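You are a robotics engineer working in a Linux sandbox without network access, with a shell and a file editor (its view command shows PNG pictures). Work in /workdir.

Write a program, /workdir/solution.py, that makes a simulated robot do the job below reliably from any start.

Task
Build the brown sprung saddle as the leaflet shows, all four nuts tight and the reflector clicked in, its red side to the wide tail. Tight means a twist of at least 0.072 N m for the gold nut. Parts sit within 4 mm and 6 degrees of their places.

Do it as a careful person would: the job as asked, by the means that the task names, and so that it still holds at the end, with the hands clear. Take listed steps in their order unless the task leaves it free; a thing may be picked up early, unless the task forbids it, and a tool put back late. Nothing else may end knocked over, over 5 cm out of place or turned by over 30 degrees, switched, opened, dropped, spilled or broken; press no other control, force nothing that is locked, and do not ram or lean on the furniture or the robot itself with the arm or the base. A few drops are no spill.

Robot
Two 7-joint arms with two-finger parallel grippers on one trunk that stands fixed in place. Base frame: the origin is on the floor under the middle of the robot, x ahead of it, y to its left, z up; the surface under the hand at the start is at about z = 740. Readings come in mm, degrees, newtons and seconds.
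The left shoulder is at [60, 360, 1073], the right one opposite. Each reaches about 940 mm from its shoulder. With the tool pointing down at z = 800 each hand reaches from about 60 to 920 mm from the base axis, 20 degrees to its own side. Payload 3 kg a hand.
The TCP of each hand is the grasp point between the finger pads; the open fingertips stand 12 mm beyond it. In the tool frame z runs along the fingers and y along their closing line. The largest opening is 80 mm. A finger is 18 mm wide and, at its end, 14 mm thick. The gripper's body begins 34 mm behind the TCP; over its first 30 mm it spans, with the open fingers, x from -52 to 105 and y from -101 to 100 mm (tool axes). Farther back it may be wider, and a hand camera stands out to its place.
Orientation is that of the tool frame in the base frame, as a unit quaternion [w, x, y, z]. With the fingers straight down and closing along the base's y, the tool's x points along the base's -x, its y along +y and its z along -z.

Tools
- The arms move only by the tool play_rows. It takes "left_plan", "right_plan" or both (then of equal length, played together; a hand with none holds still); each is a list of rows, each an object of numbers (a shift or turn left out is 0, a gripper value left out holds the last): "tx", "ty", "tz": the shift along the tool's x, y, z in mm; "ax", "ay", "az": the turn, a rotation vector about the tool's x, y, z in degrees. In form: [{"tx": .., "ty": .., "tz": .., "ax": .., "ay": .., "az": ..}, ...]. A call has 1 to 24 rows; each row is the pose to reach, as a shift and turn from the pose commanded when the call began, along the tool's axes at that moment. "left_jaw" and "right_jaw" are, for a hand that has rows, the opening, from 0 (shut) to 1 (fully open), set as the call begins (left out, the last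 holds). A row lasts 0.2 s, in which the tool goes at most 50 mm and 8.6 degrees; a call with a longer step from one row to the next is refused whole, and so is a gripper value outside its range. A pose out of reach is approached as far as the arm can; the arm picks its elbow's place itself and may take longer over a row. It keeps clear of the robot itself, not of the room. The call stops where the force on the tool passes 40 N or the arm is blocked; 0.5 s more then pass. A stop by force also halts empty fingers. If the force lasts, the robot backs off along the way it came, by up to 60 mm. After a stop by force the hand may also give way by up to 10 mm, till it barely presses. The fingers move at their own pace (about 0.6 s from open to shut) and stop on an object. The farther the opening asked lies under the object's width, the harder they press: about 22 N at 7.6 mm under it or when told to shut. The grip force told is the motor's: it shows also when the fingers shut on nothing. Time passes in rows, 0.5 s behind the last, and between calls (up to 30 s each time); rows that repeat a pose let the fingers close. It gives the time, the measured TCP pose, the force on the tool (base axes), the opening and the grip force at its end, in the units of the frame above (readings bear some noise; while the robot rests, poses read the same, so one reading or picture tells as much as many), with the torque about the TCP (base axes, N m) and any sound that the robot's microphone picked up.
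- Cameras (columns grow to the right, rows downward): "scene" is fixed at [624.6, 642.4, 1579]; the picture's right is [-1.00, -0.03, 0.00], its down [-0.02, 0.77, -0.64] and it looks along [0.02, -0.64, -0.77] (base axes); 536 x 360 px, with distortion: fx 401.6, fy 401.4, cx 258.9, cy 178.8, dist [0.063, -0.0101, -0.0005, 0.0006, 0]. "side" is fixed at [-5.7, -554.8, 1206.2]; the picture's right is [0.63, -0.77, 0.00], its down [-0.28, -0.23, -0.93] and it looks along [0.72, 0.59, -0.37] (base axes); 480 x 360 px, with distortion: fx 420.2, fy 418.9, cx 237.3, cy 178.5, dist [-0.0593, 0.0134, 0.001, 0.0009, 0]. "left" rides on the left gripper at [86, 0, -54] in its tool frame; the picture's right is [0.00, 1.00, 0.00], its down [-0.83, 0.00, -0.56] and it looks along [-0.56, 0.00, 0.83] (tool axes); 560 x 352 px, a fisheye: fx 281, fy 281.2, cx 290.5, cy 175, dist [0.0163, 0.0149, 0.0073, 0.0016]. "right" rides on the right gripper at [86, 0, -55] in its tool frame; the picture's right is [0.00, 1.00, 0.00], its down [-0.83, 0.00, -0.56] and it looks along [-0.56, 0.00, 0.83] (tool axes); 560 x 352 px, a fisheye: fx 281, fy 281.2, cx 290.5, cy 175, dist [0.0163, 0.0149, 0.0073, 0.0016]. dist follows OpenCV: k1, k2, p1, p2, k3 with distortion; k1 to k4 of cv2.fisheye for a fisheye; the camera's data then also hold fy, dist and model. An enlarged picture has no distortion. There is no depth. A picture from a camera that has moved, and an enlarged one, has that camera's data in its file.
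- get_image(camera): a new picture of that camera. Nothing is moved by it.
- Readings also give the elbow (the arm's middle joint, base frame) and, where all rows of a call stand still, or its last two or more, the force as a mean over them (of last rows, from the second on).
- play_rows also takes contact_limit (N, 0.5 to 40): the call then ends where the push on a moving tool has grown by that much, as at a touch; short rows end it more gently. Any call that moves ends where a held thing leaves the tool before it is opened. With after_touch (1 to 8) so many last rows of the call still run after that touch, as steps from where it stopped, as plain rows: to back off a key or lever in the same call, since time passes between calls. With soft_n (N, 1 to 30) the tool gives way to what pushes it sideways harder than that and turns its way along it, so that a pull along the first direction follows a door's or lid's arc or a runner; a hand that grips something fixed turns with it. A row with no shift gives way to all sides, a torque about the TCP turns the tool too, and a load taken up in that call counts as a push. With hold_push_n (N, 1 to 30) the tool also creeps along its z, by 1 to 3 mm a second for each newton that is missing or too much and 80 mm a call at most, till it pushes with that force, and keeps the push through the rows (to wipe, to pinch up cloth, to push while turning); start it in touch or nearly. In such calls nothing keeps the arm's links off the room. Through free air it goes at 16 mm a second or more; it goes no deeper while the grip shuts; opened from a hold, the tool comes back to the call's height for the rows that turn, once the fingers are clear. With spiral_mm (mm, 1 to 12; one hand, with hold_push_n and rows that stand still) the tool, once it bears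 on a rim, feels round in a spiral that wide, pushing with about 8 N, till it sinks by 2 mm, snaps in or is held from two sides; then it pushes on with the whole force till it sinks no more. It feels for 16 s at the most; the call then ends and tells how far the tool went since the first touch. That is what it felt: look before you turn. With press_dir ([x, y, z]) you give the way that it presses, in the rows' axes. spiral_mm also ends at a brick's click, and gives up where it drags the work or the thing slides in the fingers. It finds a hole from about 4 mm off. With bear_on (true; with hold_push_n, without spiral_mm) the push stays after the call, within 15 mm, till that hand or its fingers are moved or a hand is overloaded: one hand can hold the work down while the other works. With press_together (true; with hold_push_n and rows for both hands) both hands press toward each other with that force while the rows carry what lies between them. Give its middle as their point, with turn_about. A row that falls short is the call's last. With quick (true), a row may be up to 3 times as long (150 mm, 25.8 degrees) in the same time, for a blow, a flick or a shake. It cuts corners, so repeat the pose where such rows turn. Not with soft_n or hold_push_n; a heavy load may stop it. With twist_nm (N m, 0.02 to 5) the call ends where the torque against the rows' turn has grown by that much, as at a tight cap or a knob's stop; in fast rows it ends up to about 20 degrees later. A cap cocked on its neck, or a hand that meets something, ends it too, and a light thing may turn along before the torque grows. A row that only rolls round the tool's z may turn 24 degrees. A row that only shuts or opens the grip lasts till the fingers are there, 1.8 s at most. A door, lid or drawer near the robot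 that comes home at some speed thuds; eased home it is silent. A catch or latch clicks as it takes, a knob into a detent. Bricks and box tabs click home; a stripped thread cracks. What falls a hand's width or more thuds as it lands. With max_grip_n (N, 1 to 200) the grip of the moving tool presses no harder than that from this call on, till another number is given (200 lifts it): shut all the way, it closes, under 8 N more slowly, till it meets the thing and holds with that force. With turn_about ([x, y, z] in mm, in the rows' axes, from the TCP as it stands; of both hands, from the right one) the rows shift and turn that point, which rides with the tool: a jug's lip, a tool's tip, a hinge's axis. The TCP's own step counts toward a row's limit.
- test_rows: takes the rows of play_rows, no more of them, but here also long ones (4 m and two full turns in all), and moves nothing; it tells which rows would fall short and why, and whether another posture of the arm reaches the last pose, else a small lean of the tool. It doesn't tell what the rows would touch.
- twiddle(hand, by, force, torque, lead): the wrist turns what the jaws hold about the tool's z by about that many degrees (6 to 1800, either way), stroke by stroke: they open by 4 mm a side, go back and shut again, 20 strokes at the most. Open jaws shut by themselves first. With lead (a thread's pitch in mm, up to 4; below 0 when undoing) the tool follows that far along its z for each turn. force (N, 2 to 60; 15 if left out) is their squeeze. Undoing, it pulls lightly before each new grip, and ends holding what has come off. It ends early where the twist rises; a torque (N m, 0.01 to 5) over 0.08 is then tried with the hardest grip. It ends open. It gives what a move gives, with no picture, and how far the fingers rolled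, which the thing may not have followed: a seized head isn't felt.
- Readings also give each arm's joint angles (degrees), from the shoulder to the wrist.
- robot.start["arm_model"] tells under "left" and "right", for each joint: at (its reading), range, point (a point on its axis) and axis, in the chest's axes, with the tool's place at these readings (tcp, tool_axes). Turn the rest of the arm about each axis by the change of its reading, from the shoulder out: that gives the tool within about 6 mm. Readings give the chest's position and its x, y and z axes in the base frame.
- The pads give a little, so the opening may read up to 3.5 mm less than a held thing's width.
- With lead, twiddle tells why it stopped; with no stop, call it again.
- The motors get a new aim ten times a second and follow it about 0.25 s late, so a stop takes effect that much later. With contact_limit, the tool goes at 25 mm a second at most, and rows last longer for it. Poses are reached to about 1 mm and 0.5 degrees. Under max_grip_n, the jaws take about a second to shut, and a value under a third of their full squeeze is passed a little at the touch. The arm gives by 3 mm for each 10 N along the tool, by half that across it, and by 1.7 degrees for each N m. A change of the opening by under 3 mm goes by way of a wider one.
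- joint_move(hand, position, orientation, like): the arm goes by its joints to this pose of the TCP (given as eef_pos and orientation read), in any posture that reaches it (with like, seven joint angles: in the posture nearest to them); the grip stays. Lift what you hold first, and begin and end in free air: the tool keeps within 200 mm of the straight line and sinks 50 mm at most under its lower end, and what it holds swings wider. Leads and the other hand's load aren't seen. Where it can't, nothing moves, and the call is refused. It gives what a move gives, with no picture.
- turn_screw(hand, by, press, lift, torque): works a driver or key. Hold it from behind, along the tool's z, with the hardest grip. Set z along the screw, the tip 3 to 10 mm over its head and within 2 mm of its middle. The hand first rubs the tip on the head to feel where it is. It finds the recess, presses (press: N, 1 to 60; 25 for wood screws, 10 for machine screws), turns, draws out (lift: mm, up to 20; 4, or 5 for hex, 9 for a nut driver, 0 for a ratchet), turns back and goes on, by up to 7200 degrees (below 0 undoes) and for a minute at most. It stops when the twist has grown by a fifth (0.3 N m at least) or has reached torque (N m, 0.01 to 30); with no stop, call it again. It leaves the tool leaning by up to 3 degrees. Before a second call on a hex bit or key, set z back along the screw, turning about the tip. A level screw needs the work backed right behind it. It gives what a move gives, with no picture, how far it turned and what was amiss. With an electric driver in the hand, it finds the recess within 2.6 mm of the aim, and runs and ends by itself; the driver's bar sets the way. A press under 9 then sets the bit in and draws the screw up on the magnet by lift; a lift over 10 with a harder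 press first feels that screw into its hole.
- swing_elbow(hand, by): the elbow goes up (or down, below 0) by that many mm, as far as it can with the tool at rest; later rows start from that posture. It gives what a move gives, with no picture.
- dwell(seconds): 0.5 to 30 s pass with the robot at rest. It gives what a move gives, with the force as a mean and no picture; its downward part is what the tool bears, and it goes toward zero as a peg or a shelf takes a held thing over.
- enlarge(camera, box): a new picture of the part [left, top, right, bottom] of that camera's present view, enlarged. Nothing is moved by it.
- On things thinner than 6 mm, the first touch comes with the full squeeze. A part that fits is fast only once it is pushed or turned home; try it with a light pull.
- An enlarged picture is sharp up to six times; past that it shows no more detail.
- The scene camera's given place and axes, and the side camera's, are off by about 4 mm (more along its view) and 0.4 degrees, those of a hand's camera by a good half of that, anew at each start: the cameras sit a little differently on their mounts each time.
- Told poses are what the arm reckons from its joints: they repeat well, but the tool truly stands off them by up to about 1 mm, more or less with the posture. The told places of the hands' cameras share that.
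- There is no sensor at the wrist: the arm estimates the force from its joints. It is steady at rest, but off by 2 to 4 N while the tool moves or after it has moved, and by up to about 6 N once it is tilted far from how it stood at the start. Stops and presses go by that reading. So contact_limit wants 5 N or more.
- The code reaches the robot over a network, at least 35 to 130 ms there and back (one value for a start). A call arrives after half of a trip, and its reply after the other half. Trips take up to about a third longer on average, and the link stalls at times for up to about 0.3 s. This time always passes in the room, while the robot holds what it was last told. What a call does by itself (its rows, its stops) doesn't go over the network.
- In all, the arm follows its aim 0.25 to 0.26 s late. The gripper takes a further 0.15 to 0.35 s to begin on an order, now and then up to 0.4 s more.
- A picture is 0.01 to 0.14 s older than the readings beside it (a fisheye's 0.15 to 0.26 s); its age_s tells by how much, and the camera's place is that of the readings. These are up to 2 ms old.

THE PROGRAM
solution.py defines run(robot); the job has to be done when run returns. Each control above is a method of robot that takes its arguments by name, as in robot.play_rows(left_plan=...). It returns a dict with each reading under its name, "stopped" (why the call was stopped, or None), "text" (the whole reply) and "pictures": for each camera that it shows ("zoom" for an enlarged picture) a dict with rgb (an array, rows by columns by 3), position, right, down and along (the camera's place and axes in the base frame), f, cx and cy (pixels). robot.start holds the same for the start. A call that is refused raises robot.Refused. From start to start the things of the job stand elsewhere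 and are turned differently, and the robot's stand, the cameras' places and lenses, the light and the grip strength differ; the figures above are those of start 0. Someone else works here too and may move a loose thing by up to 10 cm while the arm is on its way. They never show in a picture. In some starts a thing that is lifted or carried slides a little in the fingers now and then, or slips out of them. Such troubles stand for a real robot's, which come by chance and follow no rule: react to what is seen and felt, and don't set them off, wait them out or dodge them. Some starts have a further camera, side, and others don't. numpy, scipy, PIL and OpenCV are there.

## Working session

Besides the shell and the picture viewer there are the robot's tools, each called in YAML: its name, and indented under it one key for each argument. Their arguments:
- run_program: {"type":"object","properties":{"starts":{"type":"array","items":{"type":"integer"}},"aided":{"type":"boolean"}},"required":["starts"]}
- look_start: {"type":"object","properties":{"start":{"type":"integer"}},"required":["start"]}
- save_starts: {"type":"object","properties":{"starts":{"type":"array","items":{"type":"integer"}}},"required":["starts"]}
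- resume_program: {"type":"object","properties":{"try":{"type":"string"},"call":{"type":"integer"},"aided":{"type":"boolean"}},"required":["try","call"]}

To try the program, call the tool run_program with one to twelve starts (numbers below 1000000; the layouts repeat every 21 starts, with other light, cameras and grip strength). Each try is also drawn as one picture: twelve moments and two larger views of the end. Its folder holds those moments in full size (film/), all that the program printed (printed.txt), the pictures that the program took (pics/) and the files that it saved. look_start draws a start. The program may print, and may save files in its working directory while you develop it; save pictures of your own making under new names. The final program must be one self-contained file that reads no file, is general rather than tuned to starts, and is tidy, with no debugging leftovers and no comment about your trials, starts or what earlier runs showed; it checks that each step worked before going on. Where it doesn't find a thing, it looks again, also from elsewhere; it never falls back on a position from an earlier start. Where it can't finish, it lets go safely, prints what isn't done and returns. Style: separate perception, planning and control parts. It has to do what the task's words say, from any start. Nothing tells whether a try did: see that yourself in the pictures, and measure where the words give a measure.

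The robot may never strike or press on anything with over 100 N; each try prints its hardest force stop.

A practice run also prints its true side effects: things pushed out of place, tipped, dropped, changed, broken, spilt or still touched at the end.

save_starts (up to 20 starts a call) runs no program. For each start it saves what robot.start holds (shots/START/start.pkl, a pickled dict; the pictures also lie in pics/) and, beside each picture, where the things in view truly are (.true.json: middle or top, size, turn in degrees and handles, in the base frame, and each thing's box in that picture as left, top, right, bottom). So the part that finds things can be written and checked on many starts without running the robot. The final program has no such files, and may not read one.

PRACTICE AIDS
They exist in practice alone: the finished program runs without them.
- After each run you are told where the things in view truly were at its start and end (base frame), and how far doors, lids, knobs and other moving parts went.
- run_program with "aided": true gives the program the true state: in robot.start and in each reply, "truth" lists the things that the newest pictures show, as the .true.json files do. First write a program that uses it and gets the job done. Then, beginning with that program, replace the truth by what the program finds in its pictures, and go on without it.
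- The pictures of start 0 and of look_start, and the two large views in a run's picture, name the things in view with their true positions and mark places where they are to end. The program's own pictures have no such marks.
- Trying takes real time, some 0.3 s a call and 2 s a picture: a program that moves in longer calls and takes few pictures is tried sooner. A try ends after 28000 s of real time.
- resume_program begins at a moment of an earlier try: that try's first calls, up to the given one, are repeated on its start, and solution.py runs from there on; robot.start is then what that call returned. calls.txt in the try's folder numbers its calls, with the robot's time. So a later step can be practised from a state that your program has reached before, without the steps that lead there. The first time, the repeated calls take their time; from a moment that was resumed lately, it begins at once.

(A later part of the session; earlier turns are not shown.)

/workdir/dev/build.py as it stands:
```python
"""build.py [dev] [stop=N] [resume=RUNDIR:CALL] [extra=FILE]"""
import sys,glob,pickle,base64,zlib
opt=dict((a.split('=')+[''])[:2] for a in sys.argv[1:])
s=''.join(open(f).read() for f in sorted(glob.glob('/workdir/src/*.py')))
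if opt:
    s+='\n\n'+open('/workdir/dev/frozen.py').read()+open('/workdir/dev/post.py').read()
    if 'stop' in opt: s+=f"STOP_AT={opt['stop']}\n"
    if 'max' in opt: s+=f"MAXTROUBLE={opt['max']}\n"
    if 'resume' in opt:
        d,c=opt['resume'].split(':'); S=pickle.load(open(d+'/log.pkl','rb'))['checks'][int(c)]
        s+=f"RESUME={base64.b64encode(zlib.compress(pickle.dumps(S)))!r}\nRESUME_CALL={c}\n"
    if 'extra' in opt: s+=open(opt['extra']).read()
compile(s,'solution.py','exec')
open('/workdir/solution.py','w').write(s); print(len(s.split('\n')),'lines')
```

run_program:
  starts: [20,42,43,44,45,49,50,51,52,53,57,59]
  aided: false

```text
start 20: the program ran to its end; ended at 2998 s after 1228 calls; force stops 0; side effects: none; picture: runs/028_start20/film.png
truly, at the start (base frame, mm): wide coil spring middle [609.0, 90.0, 775.0], turned -70.0 degrees; large spring cap middle [512.0, 100.0, 749.0], turned -3.0 degrees; wide coil spring middle [563.0, 197.0, 775.0], turned -171.0 degrees; large spring cap middle [650.0, 160.0, 764.0], turned -90.0 degrees; slim coil spring middle [509.0, -252.0, 763.0], turned 161.0 degrees; small spring cap middle [518.0, -342.0, 749.0], turned -137.0 degrees; slim coil spring middle [622.0, -424.0, 775.0], turned 82.0 degrees; small spring cap middle [782.0, -416.0, 758.0], turned 90.0 degrees; rail frame middle [765.0, 145.0, 770.0], turned -90.0 degrees; gold nut middle [700.0, -290.0, 768.0], turned -90.0 degrees; gold nut middle [700.0, -345.0, 768.0], turned -73.0 degrees; gold nut middle [752.0, -290.0, 768.0], turned -56.0 degrees; gold nut middle [752.0, -345.0, 768.0], turned -39.0 degrees; tail reflector middle [872.0, -364.0, 763.0], turned 1.0 degrees; brown saddle middle [690.0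, -100.0, 825.0], turned -90.0 degrees; saddle work board middle [690.0, -100.0, 777.0], turned -90.0 degrees
truly, at the end (base frame, mm): wide coil spring middle [633.0, -44.0, 853.0], turned -77.0 degrees; large spring cap middle [628.0, -154.0, 877.0], turned -10.0 degrees; wide coil spring middle [628.0, -153.0, 853.0], turned -176.0 degrees; large spring cap middle [633.0, -44.0, 877.0], turned -98.0 degrees; slim coil spring middle [747.0, -137.0, 853.0], turned 130.0 degrees; small spring cap middle [749.0, -72.0, 877.0], turned -141.0 degrees; slim coil spring middle [749.0, -71.0, 853.0], turned 83.0 degrees; small spring cap middle [747.0, -137.0, 877.0], turned 112.0 degrees; rail frame middle [687.0, -101.0, 892.0], turned -92.0 degrees; gold nut middle [750.0, -72.0, 893.0], turned -35.0 degrees; gold nut middle [633.0, -44.0, 893.0], turned -7.0 degrees; gold nut middle [628.0, -154.0, 893.0], turned -128.0 degrees; gold nut middle [747.0, -138.0, 893.0], turned -126.0 degrees; tail reflector middle [583.0, -97.0, 850.0], turned -93.0 degrees
[844] reflector: none is to be found where a hand can take it
[924] reflector: none is to be found where a hand can take it
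[1010] reflector: none is to be found where a hand can take it
[1090] reflector: none is to be found where a hand can take it
[1228] The saddle is built.
calls 1228 time 2997.9

start 42: the program ran to its end; ended at 75 s after 34 calls; force stops 0; side effects: none; picture: runs/028_start42/film.png
truly, at the start (base frame, mm): wide coil spring middle [593.0, 236.0, 775.0], turned -177.0 degrees; large spring cap middle [641.0, 167.0, 761.0], turned -73.0 degrees; wide coil spring middle [557.0, 320.0, 775.0], turned -168.0 degrees; large spring cap middle [625.0, 298.0, 758.0], turned 167.0 degrees; slim coil spring middle [633.0, -316.0, 775.0], turned 6.0 degrees; small spring cap middle [862.0, -226.0, 749.0], turned -54.0 degrees; slim coil spring middle [629.0, -222.0, 775.0], turned 28.0 degrees; small spring cap middle [551.0, -338.0, 758.0], turned 81.0 degrees; rail frame middle [765.0, 245.0, 770.0], turned -90.0 degrees; gold nut middle [700.0, -190.0, 768.0], turned -90.0 degrees; gold nut middle [700.0, -245.0, 768.0], turned -73.0 degrees; gold nut middle [752.0, -190.0, 768.0], turned -56.0 degrees; gold nut middle [752.0, -245.0, 768.0], turned -39.0 degrees; tail reflector middle [808.0, -170.0, 772.0], turned -119.0 degrees; brown saddle middle [690.0, 0.0, 825.0], turned -90.0 degrees; saddle work board middle [690.0, 0.0, 777.0], turned -90.0 degrees
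truly, at the end (base frame, mm): wide coil spring middle [593.0, 236.0, 775.0], turned -177.0 degrees; large spring cap middle [641.0, 167.0, 761.0], turned -73.0 degrees; wide coil spring middle [557.0, 320.0, 775.0], turned -168.0 degrees; large spring cap middle [625.0, 298.0, 758.0], turned 167.0 degrees; slim coil spring middle [633.0, -316.0, 775.0], turned 6.0 degrees; small spring cap middle [862.0, -226.0, 749.0], turned -54.0 degrees; slim coil spring middle [629.0, -222.0, 775.0], turned 28.0 degrees; small spring cap middle [551.0, -338.0, 758.0], turned 81.0 degrees; rail frame middle [765.0, 245.0, 770.0], turned -90.0 degrees; gold nut middle [700.0, -190.0, 768.0], turned -90.0 degrees; gold nut middle [700.0, -245.0, 768.0], turned -73.0 degrees; gold nut middle [752.0, -190.0, 768.0], turned -56.0 degrees; gold nut middle [752.0, -245.0, 768.0], turned -39.0 degrees; tail reflector middle [808.0, -170.0, 772.0], turned -119.0 degrees
[33] the saddle's studs are not to be seen
[34] Not done: wide spring, wide spring, slim spring, slim spring, large cap, large cap, small cap, small cap, rail frame, nut, nut, nut, nut, reflector
calls 34 time 74.5

start 43: the program ran to its end; ended at 1630 s after 802 calls; force stops 0; side effects: none; picture: runs/028_start43/film.png
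truly, at the start (base frame, mm): wide coil spring middle [501.0, 110.0, 775.0], turned -124.0 degrees; large spring cap middle [600.0, 85.0, 764.0], turned -90.0 degrees; wide coil spring middle [528.0, 240.0, 775.0], turned -173.0 degrees; large spring cap middle [586.0, 246.0, 758.0], turned -178.0 degrees; slim coil spring middle [577.0, -413.0, 775.0], turned 37.0 degrees; small spring cap middle [473.0, -392.0, 753.0], turned 57.0 degrees; slim coil spring middle [652.0, -445.0, 775.0], turned -134.0 degrees; small spring cap middle [717.0, -437.0, 758.0], turned 111.0 degrees; rail frame middle [715.0, 145.0, 770.0], turned -90.0 degrees; gold nut middle [650.0, -290.0, 768.0], turned -90.0 degrees; gold nut middle [650.0, -345.0, 768.0], turned -73.0 degrees; gold nut middle [702.0, -290.0, 768.0], turned -56.0 degrees; gold nut middle [702.0, -345.0, 768.0], turned -39.0 degrees; tail reflector middle [843.0, -394.0, 745.0], turned -103.0 degrees; brown saddle middle [640.0, -100.0, 825.0], turned -90.0 degrees; saddle work board middle [640.0, -100.0, 777.0], turned -90.0 degrees
truly, at the end (base frame, mm): wide coil spring middle [579.0, -154.0, 853.0], turned -135.0 degrees; large spring cap middle [579.0, -153.0, 877.0], turned -91.0 degrees; wide coil spring middle [583.0, -44.0, 853.0], turned -178.0 degrees; large spring cap middle [584.0, -44.0, 877.0], turned 179.0 degrees; slim coil spring middle [701.0, -71.0, 853.0], turned 34.0 degrees; small spring cap middle [698.0, -136.0, 877.0], turned 42.0 degrees; slim coil spring middle [698.0, -136.0, 853.0], turned -162.0 degrees; small spring cap middle [701.0, -70.0, 877.0], turned 107.0 degrees; rail frame middle [639.0, -101.0, 892.0], turned -92.0 degrees; gold nut middle [701.0, -71.0, 893.0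], turned -78.0 degrees; gold nut middle [584.0, -44.0, 893.0], turned -45.0 degrees; gold nut middle [579.0, -154.0, 893.0], turned -75.0 degrees; gold nut middle [698.0, -137.0, 893.0], turned -70.0 degrees; tail reflector middle [534.0, -97.0, 850.0], turned -92.0 degrees
[51] wide spring: it is not to be seen where it was
[183] small cap: the fingers met something on their way down
[802] The saddle is built.
calls 802 time 1629.7

start 44: the program ran to its end; ended at 1602 s after 803 calls; force stops 0; side effects: none; picture: runs/028_start44/film.png
truly, at the start (base frame, mm): wide coil spring middle [643.0, 246.0, 775.0], turned -105.0 degrees; large spring cap middle [655.0, 116.0, 761.0], turned 80.0 degrees; wide coil spring middle [563.0, 296.0, 775.0], turned -111.0 degrees; large spring cap middle [506.0, -35.0, 746.0], turned -2.0 degrees; slim coil spring middle [666.0, -354.0, 775.0], turned -89.0 degrees; small spring cap middle [821.0, -287.0, 763.0], turned -179.0 degrees; slim coil spring middle [603.0, -398.0, 775.0], turned -28.0 degrees; small spring cap middle [518.0, -260.0, 749.0], turned 46.0 degrees; rail frame middle [765.0, 195.0, 770.0], turned -90.0 degrees; gold nut middle [700.0, -240.0, 768.0], turned -90.0 degrees; gold nut middle [700.0, -295.0, 768.0], turned -73.0 degrees; gold nut middle [752.0, -240.0, 768.0], turned -56.0 degrees; gold nut middle [752.0, -295.0, 768.0], turned -39.0 degrees; tail reflector middle [888.0, 31.0, 760.0], turned 93.0 degrees; brown saddle middle [690.0, -50.0, 825.0], turned -90.0 degrees; saddle work board middle [690.0, -50.0, 777.0], turned -90.0 degrees
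truly, at the end (base frame, mm): wide coil spring middle [632.0, 5.0, 853.0], turned -105.0 degrees; large spring cap middle [633.0, 4.0, 877.0], turned 80.0 degrees; wide coil spring middle [628.0, -104.0, 853.0], turned -108.0 degrees; large spring cap middle [628.0, -104.0, 877.0], turned -3.0 degrees; slim coil spring middle [748.0, -21.0, 853.0], turned -88.0 degrees; small spring cap middle [746.0, -87.0, 877.0], turned -151.0 degrees; slim coil spring middle [746.0, -87.0, 853.0], turned -4.0 degrees; small spring cap middle [749.0, -22.0, 877.0], turned 42.0 degrees; rail frame middle [687.0, -52.0, 892.0], turned -92.0 degrees; gold nut middle [749.0, -22.0, 893.0], turned -78.0 degrees; gold nut middle [632.0, 5.0, 893.0], turned 9.0 degrees; gold nut middle [628.0, -105.0, 893.0], turned -102.0 degrees; gold nut middle [747.0, -88.0, 893.0], turned -107.0 degrees; tail reflector middle [582.0, -48.0, 850.0], turned -92.0 degrees
[803] The saddle is built.
calls 803 time 1602.2

start 45: the program ran to its end; ended at 1567 s after 788 calls; force stops 0; side effects: none; picture: runs/028_start45/film.png
truly, at the start (base frame, mm): wide coil spring middle [596.0, 111.0, 775.0], turned 96.0 degrees; large spring cap middle [566.0, 276.0, 758.0], turned 77.0 degrees; wide coil spring middle [508.0, 180.0, 763.0], turned -161.0 degrees; large spring cap middle [650.0, 260.0, 758.0], turned -74.0 degrees; slim coil spring middle [567.0, -283.0, 775.0], turned 2.0 degrees; small spring cap middle [649.0, -218.0, 760.0], turned -103.0 degrees; slim coil spring middle [545.0, -337.0, 775.0], turned 149.0 degrees; small spring cap middle [808.0, -238.0, 762.0], turned -62.0 degrees; rail frame middle [765.0, 195.0, 770.0], turned -90.0 degrees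; gold nut middle [700.0, -240.0, 768.0], turned -90.0 degrees; gold nut middle [700.0, -295.0, 768.0], turned -73.0 degrees; gold nut middle [752.0, -240.0, 768.0], turned -56.0 degrees; gold nut middle [752.0, -295.0, 768.0], turned -39.0 degrees; tail reflector middle [757.0, -377.0, 772.0], turned 131.0 degrees; brown saddle middle [690.0, -50.0, 825.0], turned -90.0 degrees; saddle work board middle [690.0, -50.0, 777.0], turned -90.0 degrees
truly, at the end (base frame, mm): wide coil spring middle [634.0, 7.0, 853.0], turned 100.0 degrees; large spring cap middle [632.0, -103.0, 877.0], turned 52.0 degrees; wide coil spring middle [631.0, -103.0, 853.0], turned -162.0 degrees; large spring cap middle [634.0, 6.0, 877.0], turned -79.0 degrees; slim coil spring middle [751.0, -18.0, 853.0], turned 39.0 degrees; small spring cap middle [750.0, -84.0, 877.0], turned -111.0 degrees; slim coil spring middle [749.0, -84.0, 853.0], turned 142.0 degrees; small spring cap middle [751.0, -18.0, 877.0], turned -65.0 degrees; rail frame middle [691.0, -50.0, 892.0], turned -91.0 degrees; gold nut middle [750.0, -84.0, 893.0], turned -36.0 degrees; gold nut middle [752.0, -18.0, 893.0], turned -138.0 degrees; gold nut middle [634.0, 6.0, 893.0], turned 11.0 degrees; gold nut middle [632.0, -104.0, 893.0], turned -69.0 degrees; tail reflector middle [585.0, -48.0, 850.0], turned -92.0 degrees
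[562] nut: it has slipped out of the fingers
[752] reflector: it has slipped out of the fingers
[788] The saddle is built.
calls 788 time 1567.2

start 49: the program ran to its end; ended at 1566 s after 836 calls; force stops 0; side effects: none; picture: runs/028_start49/film.png
truly, at the start (base frame, mm): wide coil spring middle [602.0, 98.0, 775.0], turned 76.0 degrees; large spring cap middle [663.0, 224.0, 758.0], turned 110.0 degrees; wide coil spring middle [593.0, 247.0, 775.0], turned -27.0 degrees; large spring cap middle [672.0, 75.0, 758.0], turned -108.0 degrees; slim coil spring middle [557.0, -347.0, 763.0], turned -161.0 degrees; small spring cap middle [661.0, -364.0, 758.0], turned 89.0 degrees; slim coil spring middle [849.0, -394.0, 775.0], turned -29.0 degrees; small spring cap middle [674.0, -439.0, 758.0], turned -77.0 degrees; rail frame middle [815.0, 145.0, 770.0], turned -90.0 degrees; gold nut middle [750.0, -290.0, 768.0], turned -90.0 degrees; gold nut middle [750.0, -345.0, 768.0], turned -73.0 degrees; gold nut middle [802.0, -290.0, 768.0], turned -56.0 degrees; gold nut middle [802.0, -345.0, 768.0], turned -39.0 degrees; tail reflector middle [746.0, -407.0, 772.0], turned -166.0 degrees; brown saddle middle [740.0, -100.0, 825.0], turned -90.0 degrees; saddle work board middle [740.0, -100.0, 777.0], turned -90.0 degrees
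truly, at the end (base frame, mm): wide coil spring middle [680.0, -154.0, 853.0], turned 71.0 degrees; large spring cap middle [682.0, -45.0, 877.0], turned 107.0 degrees; wide coil spring middle [682.0, -46.0, 853.0], turned -26.0 degrees; large spring cap middle [679.0, -155.0, 877.0], turned -50.0 degrees; slim coil spring middle [798.0, -136.0, 853.0], turned -163.0 degrees; small spring cap middle [798.0, -136.0, 877.0], turned 89.0 degrees; slim coil spring middle [799.0, -71.0, 853.0], turned -55.0 degrees; small spring cap middle [799.0, -70.0, 877.0], turned -90.0 degrees; rail frame middle [738.0, -102.0, 892.0], turned -91.0 degrees; gold nut middle [799.0, -70.0, 893.0], turned -105.0 degrees; gold nut middle [798.0, -136.0, 893.0], turned -116.0 degrees; gold nut middle [679.0, -155.0, 893.0], turned -75.0 degrees; gold nut middle [682.0, -46.0, 893.0], turned 6.0 degrees; tail reflector middle [633.0, -99.0, 850.0], turned -91.0 degrees
[836] The saddle is built.
calls 836 time 1565.8

start 50: the program ran to its end; ended at 1631 s after 805 calls; force stops 0; side effects: none; picture: runs/028_start50/film.png
truly, at the start (base frame, mm): wide coil spring middle [457.0, 18.0, 763.0], turned 73.0 degrees; large spring cap middle [600.0, 85.0, 764.0], turned -90.0 degrees; wide coil spring middle [554.0, 163.0, 775.0], turned -176.0 degrees; large spring cap middle [497.0, 228.0, 758.0], turned -88.0 degrees; slim coil spring middle [462.0, -322.0, 763.0], turned -121.0 degrees; small spring cap middle [812.0, -122.0, 749.0], turned -11.0 degrees; slim coil spring middle [729.0, -439.0, 775.0], turned 75.0 degrees; small spring cap middle [636.0, -412.0, 758.0], turned 169.0 degrees; rail frame middle [715.0, 145.0, 770.0], turned -90.0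 degrees; gold nut middle [650.0, -290.0, 768.0], turned -90.0 degrees; gold nut middle [650.0, -345.0, 768.0], turned -73.0 degrees; gold nut middle [702.0, -290.0, 768.0], turned -56.0 degrees; gold nut middle [702.0, -345.0, 768.0], turned -39.0 degrees; tail reflector middle [793.0, -315.0, 772.0], turned -94.0 degrees; brown saddle middle [640.0, -100.0, 825.0], turned -90.0 degrees; saddle work board middle [640.0, -100.0, 777.0], turned -90.0 degrees
truly, at the end (base frame, mm): wide coil spring middle [579.0, -157.0, 853.0], turned 74.0 degrees; large spring cap middle [579.0, -157.0, 877.0], turned -89.0 degrees; wide coil spring middle [580.0, -47.0, 853.0], turned 179.0 degrees; large spring cap middle [581.0, -47.0, 877.0], turned -88.0 degrees; slim coil spring middle [698.0, -71.0, 853.0], turned -118.0 degrees; small spring cap middle [697.0, -136.0, 877.0], turned -13.0 degrees; slim coil spring middle [697.0, -136.0, 853.0], turned 51.0 degrees; small spring cap middle [698.0, -71.0, 877.0], turned 167.0 degrees; rail frame middle [636.0, -104.0, 892.0], turned -91.0 degrees; gold nut middle [698.0, -136.0, 893.0], turned -146.0 degrees; gold nut middle [699.0, -70.0, 893.0], turned 164.0 degrees; gold nut middle [581.0, -47.0, 893.0], turned 8.0 degrees; gold nut middle [580.0, -157.0, 893.0], turned 32.0 degrees; tail reflector middle [532.0, -101.0, 850.0], turned -91.0 degrees
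[69] slim spring: it is not to be seen where it was
[225] small cap: the fingers met something on their way down
[805] The saddle is built.
calls 805 time 1630.5

start 51: the program ran to its end; ended at 1480 s after 764 calls; force stops 0; side effects: none; picture: runs/028_start51/film.png
truly, at the start (base frame, mm): wide coil spring middle [544.0, 280.0, 775.0], turned 44.0 degrees; large spring cap middle [634.0, 276.0, 758.0], turned -131.0 degrees; wide coil spring middle [571.0, 137.0, 775.0], turned 42.0 degrees; large spring cap middle [650.0, 110.0, 758.0], turned -18.0 degrees; slim coil spring middle [618.0, -379.0, 775.0], turned 18.0 degrees; small spring cap middle [828.0, -244.0, 762.0], turned 59.0 degrees; slim coil spring middle [676.0, -360.0, 775.0], turned 12.0 degrees; small spring cap middle [827.0, -345.0, 758.0], turned 34.0 degrees; rail frame middle [765.0, 195.0, 770.0], turned -90.0 degrees; gold nut middle [700.0, -240.0, 768.0], turned -90.0 degrees; gold nut middle [700.0, -295.0, 768.0], turned -73.0 degrees; gold nut middle [752.0, -240.0, 768.0], turned -56.0 degrees; gold nut middle [752.0, -295.0, 768.0], turned -39.0 degrees; tail reflector middle [558.0, -365.0, 772.0], turned -116.0 degrees; brown saddle middle [690.0, -50.0, 825.0], turned -90.0 degrees; saddle work board middle [690.0, -50.0, 777.0], turned -90.0 degrees
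truly, at the end (base frame, mm): wide coil spring middle [629.0, -105.0, 853.0], turned 44.0 degrees; large spring cap middle [631.0, 4.0, 877.0], turned -134.0 degrees; wide coil spring middle [631.0, 3.0, 853.0], turned 37.0 degrees; large spring cap middle [629.0, -105.0, 877.0], turned -30.0 degrees; slim coil spring middle [748.0, -21.0, 853.0], turned 17.0 degrees; small spring cap middle [747.0, -87.0, 877.0], turned 75.0 degrees; slim coil spring middle [747.0, -86.0, 853.0], turned 39.0 degrees; small spring cap middle [749.0, -21.0, 877.0], turned 44.0 degrees; rail frame middle [688.0, -52.0, 892.0], turned -91.0 degrees; gold nut middle [749.0, -21.0, 893.0], turned -113.0 degrees; gold nut middle [632.0, 4.0, 893.0], turned -33.0 degrees; gold nut middle [629.0, -106.0, 893.0], turned -79.0 degrees; gold nut middle [747.0, -87.0, 893.0], turned -74.0 degrees; tail reflector middle [582.0, -50.0, 850.0], turned -91.0 degrees
[153] small cap: it is not to be seen where it was
[764] The saddle is built.
calls 764 time 1479.7

start 52: the program ran to its end; ended at 1596 s after 779 calls; force stops 0; side effects: none; picture: runs/028_start52/film.png
truly, at the start (base frame, mm): wide coil spring middle [602.0, 167.0, 775.0], turned -10.0 degrees; large spring cap middle [874.0, 87.0, 746.0], turned -85.0 degrees; wide coil spring middle [503.0, 168.0, 768.0], turned 121.0 degrees; large spring cap middle [514.0, 321.0, 749.0], turned -85.0 degrees; slim coil spring middle [630.0, -208.0, 775.0], turned -40.0 degrees; small spring cap middle [634.0, -346.0, 758.0], turned 152.0 degrees; slim coil spring middle [513.0, -248.0, 763.0], turned -164.0 degrees; small spring cap middle [862.0, -303.0, 749.0], turned 169.0 degrees; rail frame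 middle [765.0, 245.0, 770.0], turned -90.0 degrees; gold nut middle [700.0, -190.0, 768.0], turned -90.0 degrees; gold nut middle [700.0, -245.0, 768.0], turned -73.0 degrees; gold nut middle [752.0, -190.0, 768.0], turned -56.0 degrees; gold nut middle [752.0, -245.0, 768.0], turned -39.0 degrees; tail reflector middle [696.0, -340.0, 772.0], turned -141.0 degrees; brown saddle middle [690.0, 0.0, 825.0], turned -90.0 degrees
truly, at the end (base frame, mm): wide coil spring middle [633.0, 56.0, 853.0], turned 2.0 degrees; large spring cap middle [628.0, -55.0, 877.0], turned -82.0 degrees; wide coil spring middle [629.0, -54.0, 853.0], turned 122.0 degrees; large spring cap middle [632.0, 55.0, 877.0], turned -82.0 degrees; slim coil spring middle [747.0, -36.0, 853.0], turned -38.0 degrees; small spring cap middle [751.0, 29.0, 877.0], turned 147.0 degrees; slim coil spring middle [750.0, 30.0, 853.0], turned -168.0 degrees; small spring cap middle [747.0, -37.0, 877.0], turned 159.0 degrees; rail frame middle [688.0, -2.0, 892.0], turned -92.0 degrees; gold nut middle [633.0, 55.0, 893.0], turned -84.0 degrees; gold nut middle [747.0, -37.0, 893.0], turned -122.0 degrees; gold nut middle [750.0, 29.0, 893.0], turned -103.0 degrees; gold nut middle [629.0, -54.0, 893.0], turned -91.0 degrees; tail reflector middle [583.0, 2.0, 850.0], turned -92.0 degrees
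[779] The saddle is built.
calls 779 time 1595.9

start 53: the program ran to its end; ended at 1687 s after 808 calls; force stops 0; side effects: none; picture: runs/028_start53/film.png
truly, at the start (base frame, mm): wide coil spring middle [642.0, 351.0, 775.0], turned 83.0 degrees; large spring cap middle [675.0, 220.0, 758.0], turned 175.0 degrees; wide coil spring middle [608.0, 280.0, 775.0], turned -144.0 degrees; large spring cap middle [557.0, 163.0, 746.0], turned -137.0 degrees; slim coil spring middle [559.0, -34.0, 763.0], turned 14.0 degrees; small spring cap middle [568.0, 87.0, 749.0], turned 90.0 degrees; slim coil spring middle [765.0, -298.0, 775.0], turned -8.0 degrees; small spring cap middle [658.0, -321.0, 758.0], turned 88.0 degrees; rail frame middle [815.0, 245.0, 770.0], turned -90.0 degrees; gold nut middle [750.0, -190.0, 768.0], turned -90.0 degrees; gold nut middle [750.0, -245.0, 768.0], turned -73.0 degrees; gold nut middle [802.0, -190.0, 768.0], turned -56.0 degrees; gold nut middle [802.0, -245.0, 768.0], turned -39.0 degrees; tail reflector middle [872.0, -170.0, 772.0], turned 83.0 degrees; brown saddle middle [740.0, 0.0, 825.0], turned -90.0 degrees; saddle work board middle [740.0, 0.0, 777.0], turned -90.0 degrees
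truly, at the end (base frame, mm): wide coil spring middle [689.0, 60.0, 853.0], turned 84.0 degrees; large spring cap middle [690.0, 60.0, 877.0], turned 172.0 degrees; wide coil spring middle [684.0, -50.0, 853.0], turned -147.0 degrees; large spring cap middle [683.0, -50.0, 877.0], turned -141.0 degrees; slim coil spring middle [802.0, -35.0, 853.0], turned 15.0 degrees; small spring cap middle [807.0, 31.0, 877.0], turned 77.0 degrees; slim coil spring middle [808.0, 31.0, 853.0], turned 67.0 degrees; small spring cap middle [802.0, -35.0, 877.0], turned 95.0 degrees; rail frame middle [745.0, 1.0, 892.0], turned -93.0 degrees; gold nut middle [807.0, 30.0, 893.0], turned -115.0 degrees; gold nut middle [690.0, 60.0, 893.0], turned -37.0 degrees; gold nut middle [684.0, -50.0, 893.0], turned -76.0 degrees; gold nut middle [803.0, -35.0, 893.0], turned -32.0 degrees; tail reflector middle [639.0, 8.0, 850.0], turned -93.0 degrees
[808] The saddle is built.
calls 808 time 1686.9

start 57: the program ran to its end; ended at 1376 s after 407 calls; force stops 0; side effects: none; picture: runs/028_start57/film.png
truly, at the start (base frame, mm): wide coil spring middle [544.0, 173.0, 775.0], turned 85.0 degrees; large spring cap middle [519.0, 337.0, 752.0], turned -120.0 degrees; wide coil spring middle [615.0, 328.0, 775.0], turned -43.0 degrees; large spring cap middle [639.0, 212.0, 758.0], turned -47.0 degrees; slim coil spring middle [867.0, -102.0, 763.0], turned 83.0 degrees; small spring cap middle [814.0, -190.0, 762.0], turned 178.0 degrees; slim coil spring middle [894.0, -281.0, 757.0], turned -83.0 degrees; small spring cap middle [566.0, -216.0, 758.0], turned 87.0 degrees; rail frame middle [765.0, 245.0, 770.0], turned -90.0 degrees; gold nut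 middle [700.0, -190.0, 768.0], turned -90.0 degrees; gold nut middle [700.0, -245.0, 768.0], turned -73.0 degrees; gold nut middle [752.0, -190.0, 768.0], turned -56.0 degrees; gold nut middle [752.0, -245.0, 768.0], turned -39.0 degrees; tail reflector middle [618.0, -333.0, 772.0], turned -112.0 degrees; brown saddle middle [690.0, 0.0, 825.0], turned -90.0 degrees; saddle work board middle [690.0, 0.0, 777.0], turned -90.0 degrees
truly, at the end (base frame, mm): wide coil spring middle [630.0, 56.0, 853.0], turned 83.0 degrees; large spring cap middle [519.0, 337.0, 752.0], turned -120.0 degrees; wide coil spring middle [614.0, 339.0, 775.0], turned -44.0 degrees; large spring cap middle [639.0, 212.0, 758.0], turned -47.0 degrees; slim coil spring middle [867.0, -102.0, 763.0], turned 83.0 degrees; small spring cap middle [814.0, -190.0, 762.0], turned 178.0 degrees; slim coil spring middle [894.0, -281.0, 757.0], turned -83.0 degrees; small spring cap middle [566.0, -216.0, 758.0], turned 87.0 degrees; rail frame middle [765.0, 245.0, 770.0], turned -90.0 degrees; gold nut middle [700.0, -190.0, 768.0], turned -90.0 degrees; gold nut middle [700.0, -245.0, 768.0], turned -73.0 degrees; gold nut middle [752.0, -190.0, 768.0], turned -56.0 degrees; gold nut middle [752.0, -245.0, 768.0], turned -39.0 degrees; tail reflector middle [618.0, -333.0, 772.0], turned -112.0 degrees
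[55] wide spring: it has slipped out of the fingers
[115] wide spring: none is to be found where a hand can take it
[162] wide spring: none is to be found where a hand can take it
[214] wide spring: none is to be found where a hand can take it
[261] wide spring: none is to be found where a hand can take it
[308] wide spring: none is to be found where a hand can take it
[357] wide spring: none is to be found where a hand can take it
[406] wide spring: none is to be found where a hand can take it
[407] Not done: wide spring, slim spring, slim spring, large cap, large cap, small cap, small cap, rail frame, nut, nut, nut, nut, reflector
calls 407 time 1376.0

start 59: the program ran to its end; ended at 1536 s after 761 calls; force stops 0; side effects: none; picture: runs/028_start59/film.png
truly, at the start (base frame, mm): wide coil spring middle [577.0, 129.0, 775.0], turned 124.0 degrees; large spring cap middle [646.0, 137.0, 760.0], turned -176.0 degrees; wide coil spring middle [594.0, 235.0, 775.0], turned -141.0 degrees; large spring cap middle [503.0, 53.0, 746.0], turned -84.0 degrees; slim coil spring middle [893.0, -392.0, 757.0], turned 92.0 degrees; small spring cap middle [515.0, -359.0, 748.0], turned 23.0 degrees; slim coil spring middle [605.0, -253.0, 775.0], turned -36.0 degrees; small spring cap middle [510.0, -201.0, 746.0], turned -106.0 degrees; rail frame middle [765.0, 145.0, 770.0], turned -90.0 degrees; gold nut middle [700.0, -290.0, 768.0], turned -90.0 degrees; gold nut middle [700.0, -345.0, 768.0], turned -73.0 degrees; gold nut middle [752.0, -290.0, 768.0], turned -56.0 degrees; gold nut middle [752.0, -345.0, 768.0], turned -39.0 degrees; tail reflector middle [866.0, -309.0, 760.0], turned -76.0 degrees; brown saddle middle [690.0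, -100.0, 825.0], turned -90.0 degrees
truly, at the end (base frame, mm): wide coil spring middle [632.0, -48.0, 853.0], turned 120.0 degrees; large spring cap middle [632.0, -48.0, 877.0], turned -173.0 degrees; wide coil spring middle [630.0, -157.0, 853.0], turned -144.0 degrees; large spring cap middle [630.0, -156.0, 877.0], turned -83.0 degrees; slim coil spring middle [748.0, -135.0, 853.0], turned 33.0 degrees; small spring cap middle [748.0, -135.0, 877.0], turned 21.0 degrees; slim coil spring middle [748.0, -70.0, 853.0], turned -32.0 degrees; small spring cap middle [749.0, -70.0, 877.0], turned -107.0 degrees; rail frame middle [688.0, -102.0, 892.0], turned -90.0 degrees; gold nut middle [631.0, -157.0, 893.0], turned -111.0 degrees; gold nut middle [749.0, -136.0, 893.0], turned -121.0 degrees; gold nut middle [749.0, -70.0, 893.0], turned -118.0 degrees; gold nut middle [631.0, -47.0, 893.0], turned 7.0 degrees; tail reflector middle [583.0, -101.0, 850.0], turned -90.0 degrees
[761] The saddle is built.
calls 761 time 1536.1
```

```bash
cd /workdir && python3 dev/build.py && ls runs | tail -12
```

```text
2079 lines
028_start20
028_start42
028_start43
028_start44
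028_start45
028_start49
028_start50
028_start51
028_start52
028_start53
028_start57
028_start59
```

```bash
cd /workdir && cut -c1-200 runs/028_start42/dev.txt | head -40; echo; awk 'NR>1' runs/028_start57/dev.txt | grep -v "^        [^w]" | cut -c1-200 | sed -n 1,120p
```

```text
[4 4s] #0 find_saddle/find_work 2s None
[6 8s] #1 find_saddle/find_work 1s [679.3 -12.3 830. ] [  0.    0.  -29.7]
[6 8s] #2 find_leaflet/find_work 1s [949.3  20.5 737.9] [  0.1   0.1 -12. ]
[8 13s] #3 find_mount/calibrate 0s [-2.1  0.3  3.2] sup 0.84
[16 24s] #4 find_mount/calibrate 0s [ 1.1  2.5 -1.2] sup 0.86
[25 33s] #5 fit_saddle/<genexpr> 4s moved [  1.1 -18.5  -0.2] -2.1 sup 0.15 n 1370
[25 33s] #6 fit_saddle/<genexpr> 4s moved [-27.2 -11.2   0.2] -1.2 sup 0.20 n 1403
[29 46s] #7 fit_saddle/<genexpr> 4s moved [-13.5   4.7   3.5] 4.2 sup 0.15 n 1303
[29 46s] #8 fit_saddle/<genexpr> 5s moved [  2.7 -34.8  -0.6] 12.3 sup 0.21 n 1345
[33 60s] #9 fit_saddle/<genexpr> 4s moved [-14.2 -14.1   3.8] -1.2 sup 0.17 n 1320
[33 60s] #10 fit_saddle/<genexpr> 4s moved [-5.3 -1.1  1.3] 16.0 sup 0.22 n 1343
[33 60s] PRINT the saddle's studs are not to be seen
[34 74s] PRINT Not done: wide spring, wide spring, slim spring, slim spring, large cap, large cap, small cap, small cap, rail frame, nut, nut, nut, nut, reflector

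[4 5s] #1 find_leaflet/find_work 2s [908.6   9.2 738.9] [-0.3  0.   1.8]
[6 12s] #2 find_mount/calibrate 0s [ 1.9  1.2 -0.3] sup 0.90
[14 23s] #3 find_mount/calibrate 0s [ 2.6 -2.5 -3.3] sup 0.89
[23 32s] #4 fit_saddle/<genexpr> 4s moved [ 2.1  2.5 -0.2] -2.3 sup 0.49 n 1318
[23 32s] #5 fit_saddle/<genexpr> 5s moved [ 2.1  2.5 -0.2] -2.3 sup 0.49 n 1318
[23 32s] #6 spot_parts/_chart 64s 
        wide spring [545.4 171.6 767.5] tilt 3 sup 0.64
        wide spring [616.9 328.4 768.5] tilt 5 sup 0.57
[23 32s] ========= wide spring [-60.  55.  23.]
[23 32s] #7 plan_pick/likeliest 1s [616.9 328.4 768.5] cost 1.6 left lean 5 turn 14 str 460 griplean 0 skew 0 spare False
[23 32s] #8 plan_pick/likeliest 1s [545.4 171.6 767.5] cost 0.4 right lean 3 turn -4 str 638 griplean 0 skew 0 spare False
[27 66s] #9 fit_part/refit 0s wide spring [545.1 173.  771.5] tilt 0 sup 0.59 moved [-0.4  1.4  4.1]
[27 66s] #10 spot_parts/inspect 4s 
        wide spring [545.1 172.9 772. ] tilt 1 sup 0.59
[27 66s] #11 polished/inspect 5s wide spring [545.2 173.2 774. ] tilt 0 sup 0.62 moved [0.1 0.2 2. ]
[27 66s] #12 plan_pick/choose 1s [545.2 173.2 774. ] cost 0.1 right lean 0 turn -8 str 638 griplean 0 skew 0 spare False
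[29 78s] #13 fit_part/pick_up 0s wide spring [545.3 173.2 773.9] tilt 0 sup 0.72 moved [ 0.1  0.  -0.1]
[31 82s]    ease True short [ 0.2 -0.  -0.4] F [0.1, -1.4, -0.9] w 55.1
[32 84s]    jaws 42.5 grip 25.0 F [-0.2, -1.7, -1.1] off [ 0.1 -0.1 -0.4]
[37 90s] #14 fit_held/line_up 3s moved [-0.1  0.  -0.2] axis [ 0.2 -0.3  0. ] wide spring [626.8  31.  953.6] tilt 1 sup 0.66
[37 90s] #15 fit_saddle/line_up 2s moved [-0.2 -0.1 -0. ] 0.0 sup 0.45 n 475
[39 101s]    ease True short [0.1 0.3 1.4] F [0.0, -1.0, 2.4] w 42.5
[43 106s] #16 fit_part/confirm 0s wide spring [631.2  55.8 851.7] tilt 0 sup 0.66 moved [ 0. -0. -1.]
[43 106s] ========= wide spring [-60. -55.  23.]
[43 106s] #17 plan_pick/likeliest 1s [616.9 328.4 768.5] cost 1.6 left lean 5 turn 14 str 460 griplean 0 skew 0 spare False
[48 116s] #18 fit_part/refit 0s wide spring [615.8 327.8 771.2] tilt 1 sup 0.57 moved [-1.  -0.6  2.7]
[48 116s] #19 spot_parts/inspect 9s 
        wide spring [615.1 327.6 773.1] tilt 0 sup 0.63
[48 116s] #20 polished/inspect 4s wide spring [615.7 327.5 773.8] tilt 0 sup 0.64 moved [ 0.7 -0.   0.7]
[48 116s] #21 plan_pick/choose 1s [615.7 327.5 773.8] cost 0.0 left lean 0 turn 1 str 476 griplean 0 skew 0 spare False
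[50 132s] #22 fit_part/pick_up 0s wide spring [615.8 327.5 773.8] tilt 0 sup 0.78 moved [ 0.  -0.1 -0. ]
[52 136s]    ease True short [ 0.5 -0.1 -0.1] F [0.7, 0.7, -0.7] w 55.1
[53 138s]    jaws 41.0 grip 24.7 F [0.9, 0.6, -0.7] off [-0.3  0.1  0.1]
[55 142s]     reply ['stopped in row 8 (left hand): the held thing left the tool; the commanded pose is now the measured one']  {}
[55 142s] PRINT wide spring: it has slipped out of the fingers
[55 142s] #23 plan_pick/likeliest 1s [615.8 327.5 774.5] cost 0.0 left lean 0 turn -0 str 475 griplean 0 skew 0 spare False
[59 147s] #24 fit_part/refit 0s wide spring [614.8 337.7 769.8] tilt 2 sup 0.57 moved [-0.9 10.2 -4.8]
[59 147s] #25 spot_parts/inspect 17s 
[59 147s] #26 polished/inspect 4s slim spring [612.2 337.6 779.2] tilt 3 sup 0.59 moved [0. 0. 0.]
[59 147s] #27 polished/inspect 3s slim spring [623.9 340.5 765.4] tilt 7 sup 0.61 moved [0. 0. 0.]
[64 180s] #28 fit_part/refit 0s slim spring [ 889.4 -281.4  756.2] tilt 91 sup 0.48 moved [-0.5  0.9 -1.2]
[64 180s] #29 spot_parts/inspect 3s 
[64 180s] #30 polished/inspect 4s slim spring [ 895.7 -280.5  756.2] tilt 90 sup 0.58 moved [6.3 0.9 0. ]
[68 190s] #31 fit_part/refit 0s slim spring [ 868.7 -101.5  763.6] tilt 0 sup 0.56 moved [ 0.6  0.7 -3.1]
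[68 190s] #32 spot_parts/inspect 7s 
[68 190s] #33 polished/inspect 4s slim spring [ 868.7 -101.5  762.3] tilt 0 sup 0.60 moved [ 0.  -0.  -1.3]
[85 228s] #34 spot_parts/_chart 72s 
        wide spring [614.3 336.2 775.1] tilt 3 sup 0.59
[102 287s] #35 spot_parts/_chart 68s 
        wide spring [616.4 337.8 772.6] tilt 1 sup 0.61
[115 334s] #36 spot_parts/_chart 43s 
        wide spring [614.4 337.1 777.1] tilt 7 sup 0.61
[115 334s] PRINT wide spring: none is to be found where a hand can take it
[132 391s] #37 spot_parts/_chart 56s 
        wide spring [614.2 336.9 773.1] tilt 4 sup 0.57
[149 449s] #38 spot_parts/_chart 61s 
        wide spring [616.5 337.7 773.9] tilt 1 sup 0.60
[162 497s] #39 spot_parts/_chart 53s 
        wide spring [614.6 337.2 777.1] tilt 7 sup 0.60
[162 497s] PRINT wide spring: none is to be found where a hand can take it
[179 553s] #40 spot_parts/_chart 70s 
        wide spring [614.  336.3 776.6] tilt 4 sup 0.60
[196 612s] #41 spot_parts/_chart 62s 
        wide spring [617.1 338.  773.1] tilt 2 sup 0.59
[209 660s] #42 spot_parts/_chart 66s 
        wide spring [616.  337.8 772.9] tilt 1 sup 0.60
[214 698s] #43 fit_part/refit 0s slim spring [ 889.6 -281.2  758.8] tilt 87 sup 0.44 moved [1.9 0.8 0.9]
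[214 698s] #44 spot_parts/inspect 3s 
[214 698s] #45 polished/inspect 4s slim spring [ 895.9 -280.6  756. ] tilt 90 sup 0.63 moved [6.4 0.9 0.1]
[214 698s] PRINT wide spring: none is to be found where a hand can take it
[231 733s] #46 spot_parts/_chart 58s 
        wide spring [614.2 336.2 775.6] tilt 4 sup 0.59
[248 792s] #47 spot_parts/_chart 59s 
        wide spring [616.5 337.8 772.2] tilt 1 sup 0.61
[261 840s] #48 spot_parts/_chart 58s 
        wide spring [615.7 338.2 771. ] tilt 1 sup 0.60
[261 840s] PRINT wide spring: none is to be found where a hand can take it
[278 896s] #49 spot_parts/_chart 70s 
        wide spring [614.3 336.3 776. ] tilt 3 sup 0.59
[295 954s] #50 spot_parts/_chart 71s 
        wide spring [616.7 337.8 773.3] tilt 1 sup 0.61
[308 1002s] #51 spot_parts/_chart 52s 
        wide spring [614.5 337.2 777.3] tilt 7 sup 0.60
[308 1002s] PRINT wide spring: none is to be found where a hand can take it
[325 1059s] #52 spot_parts/_chart 63s 
        wide spring [614.2 336.1 774.8] tilt 3 sup 0.59
[342 1121s]    UNWOUND [-17.3 -37.5   2.2 147.6   1.2  69.8 -15.8] off [-0.1  0.   0. ]
[344 1124s] #53 spot_parts/_chart 66s 
        wide spring [616.8 337.8 773. ] tilt 1 sup 0.61
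[357 1173s] #54 spot_parts/_chart 49s 
        wide spring [616.1 338.1 774.5] tilt 1 sup 0.61
[357 1173s] PRINT wide spring: none is to be found where a hand can take it
[374 1230s] #55 spot_parts/_chart 51s 
        wide spring [614.2 336.1 776.3] tilt 4 sup 0.59
[391 1292s]    UNWOUND [-14.7 -37.2  -0.1 147.3  -0.2  69.8 -14.4] off [-0.   0.2  0. ]
[393 1295s] #56 spot_parts/_chart 49s 
        wide spring [616.6 337.8 773.2] tilt 1 sup 0.60
[406 1343s] #57 spot_parts/_chart 42s 
        wide spring [615.8 337.9 773.1] tilt 1 sup 0.61
[406 1343s] PRINT wide spring: none is to be found where a hand can take it
[407 1376s] PRINT Not done: wide spring, slim spring, slim spring, large cap, large cap, small cap, small cap, rail frame, nut, nut, nut, nut, reflector
```

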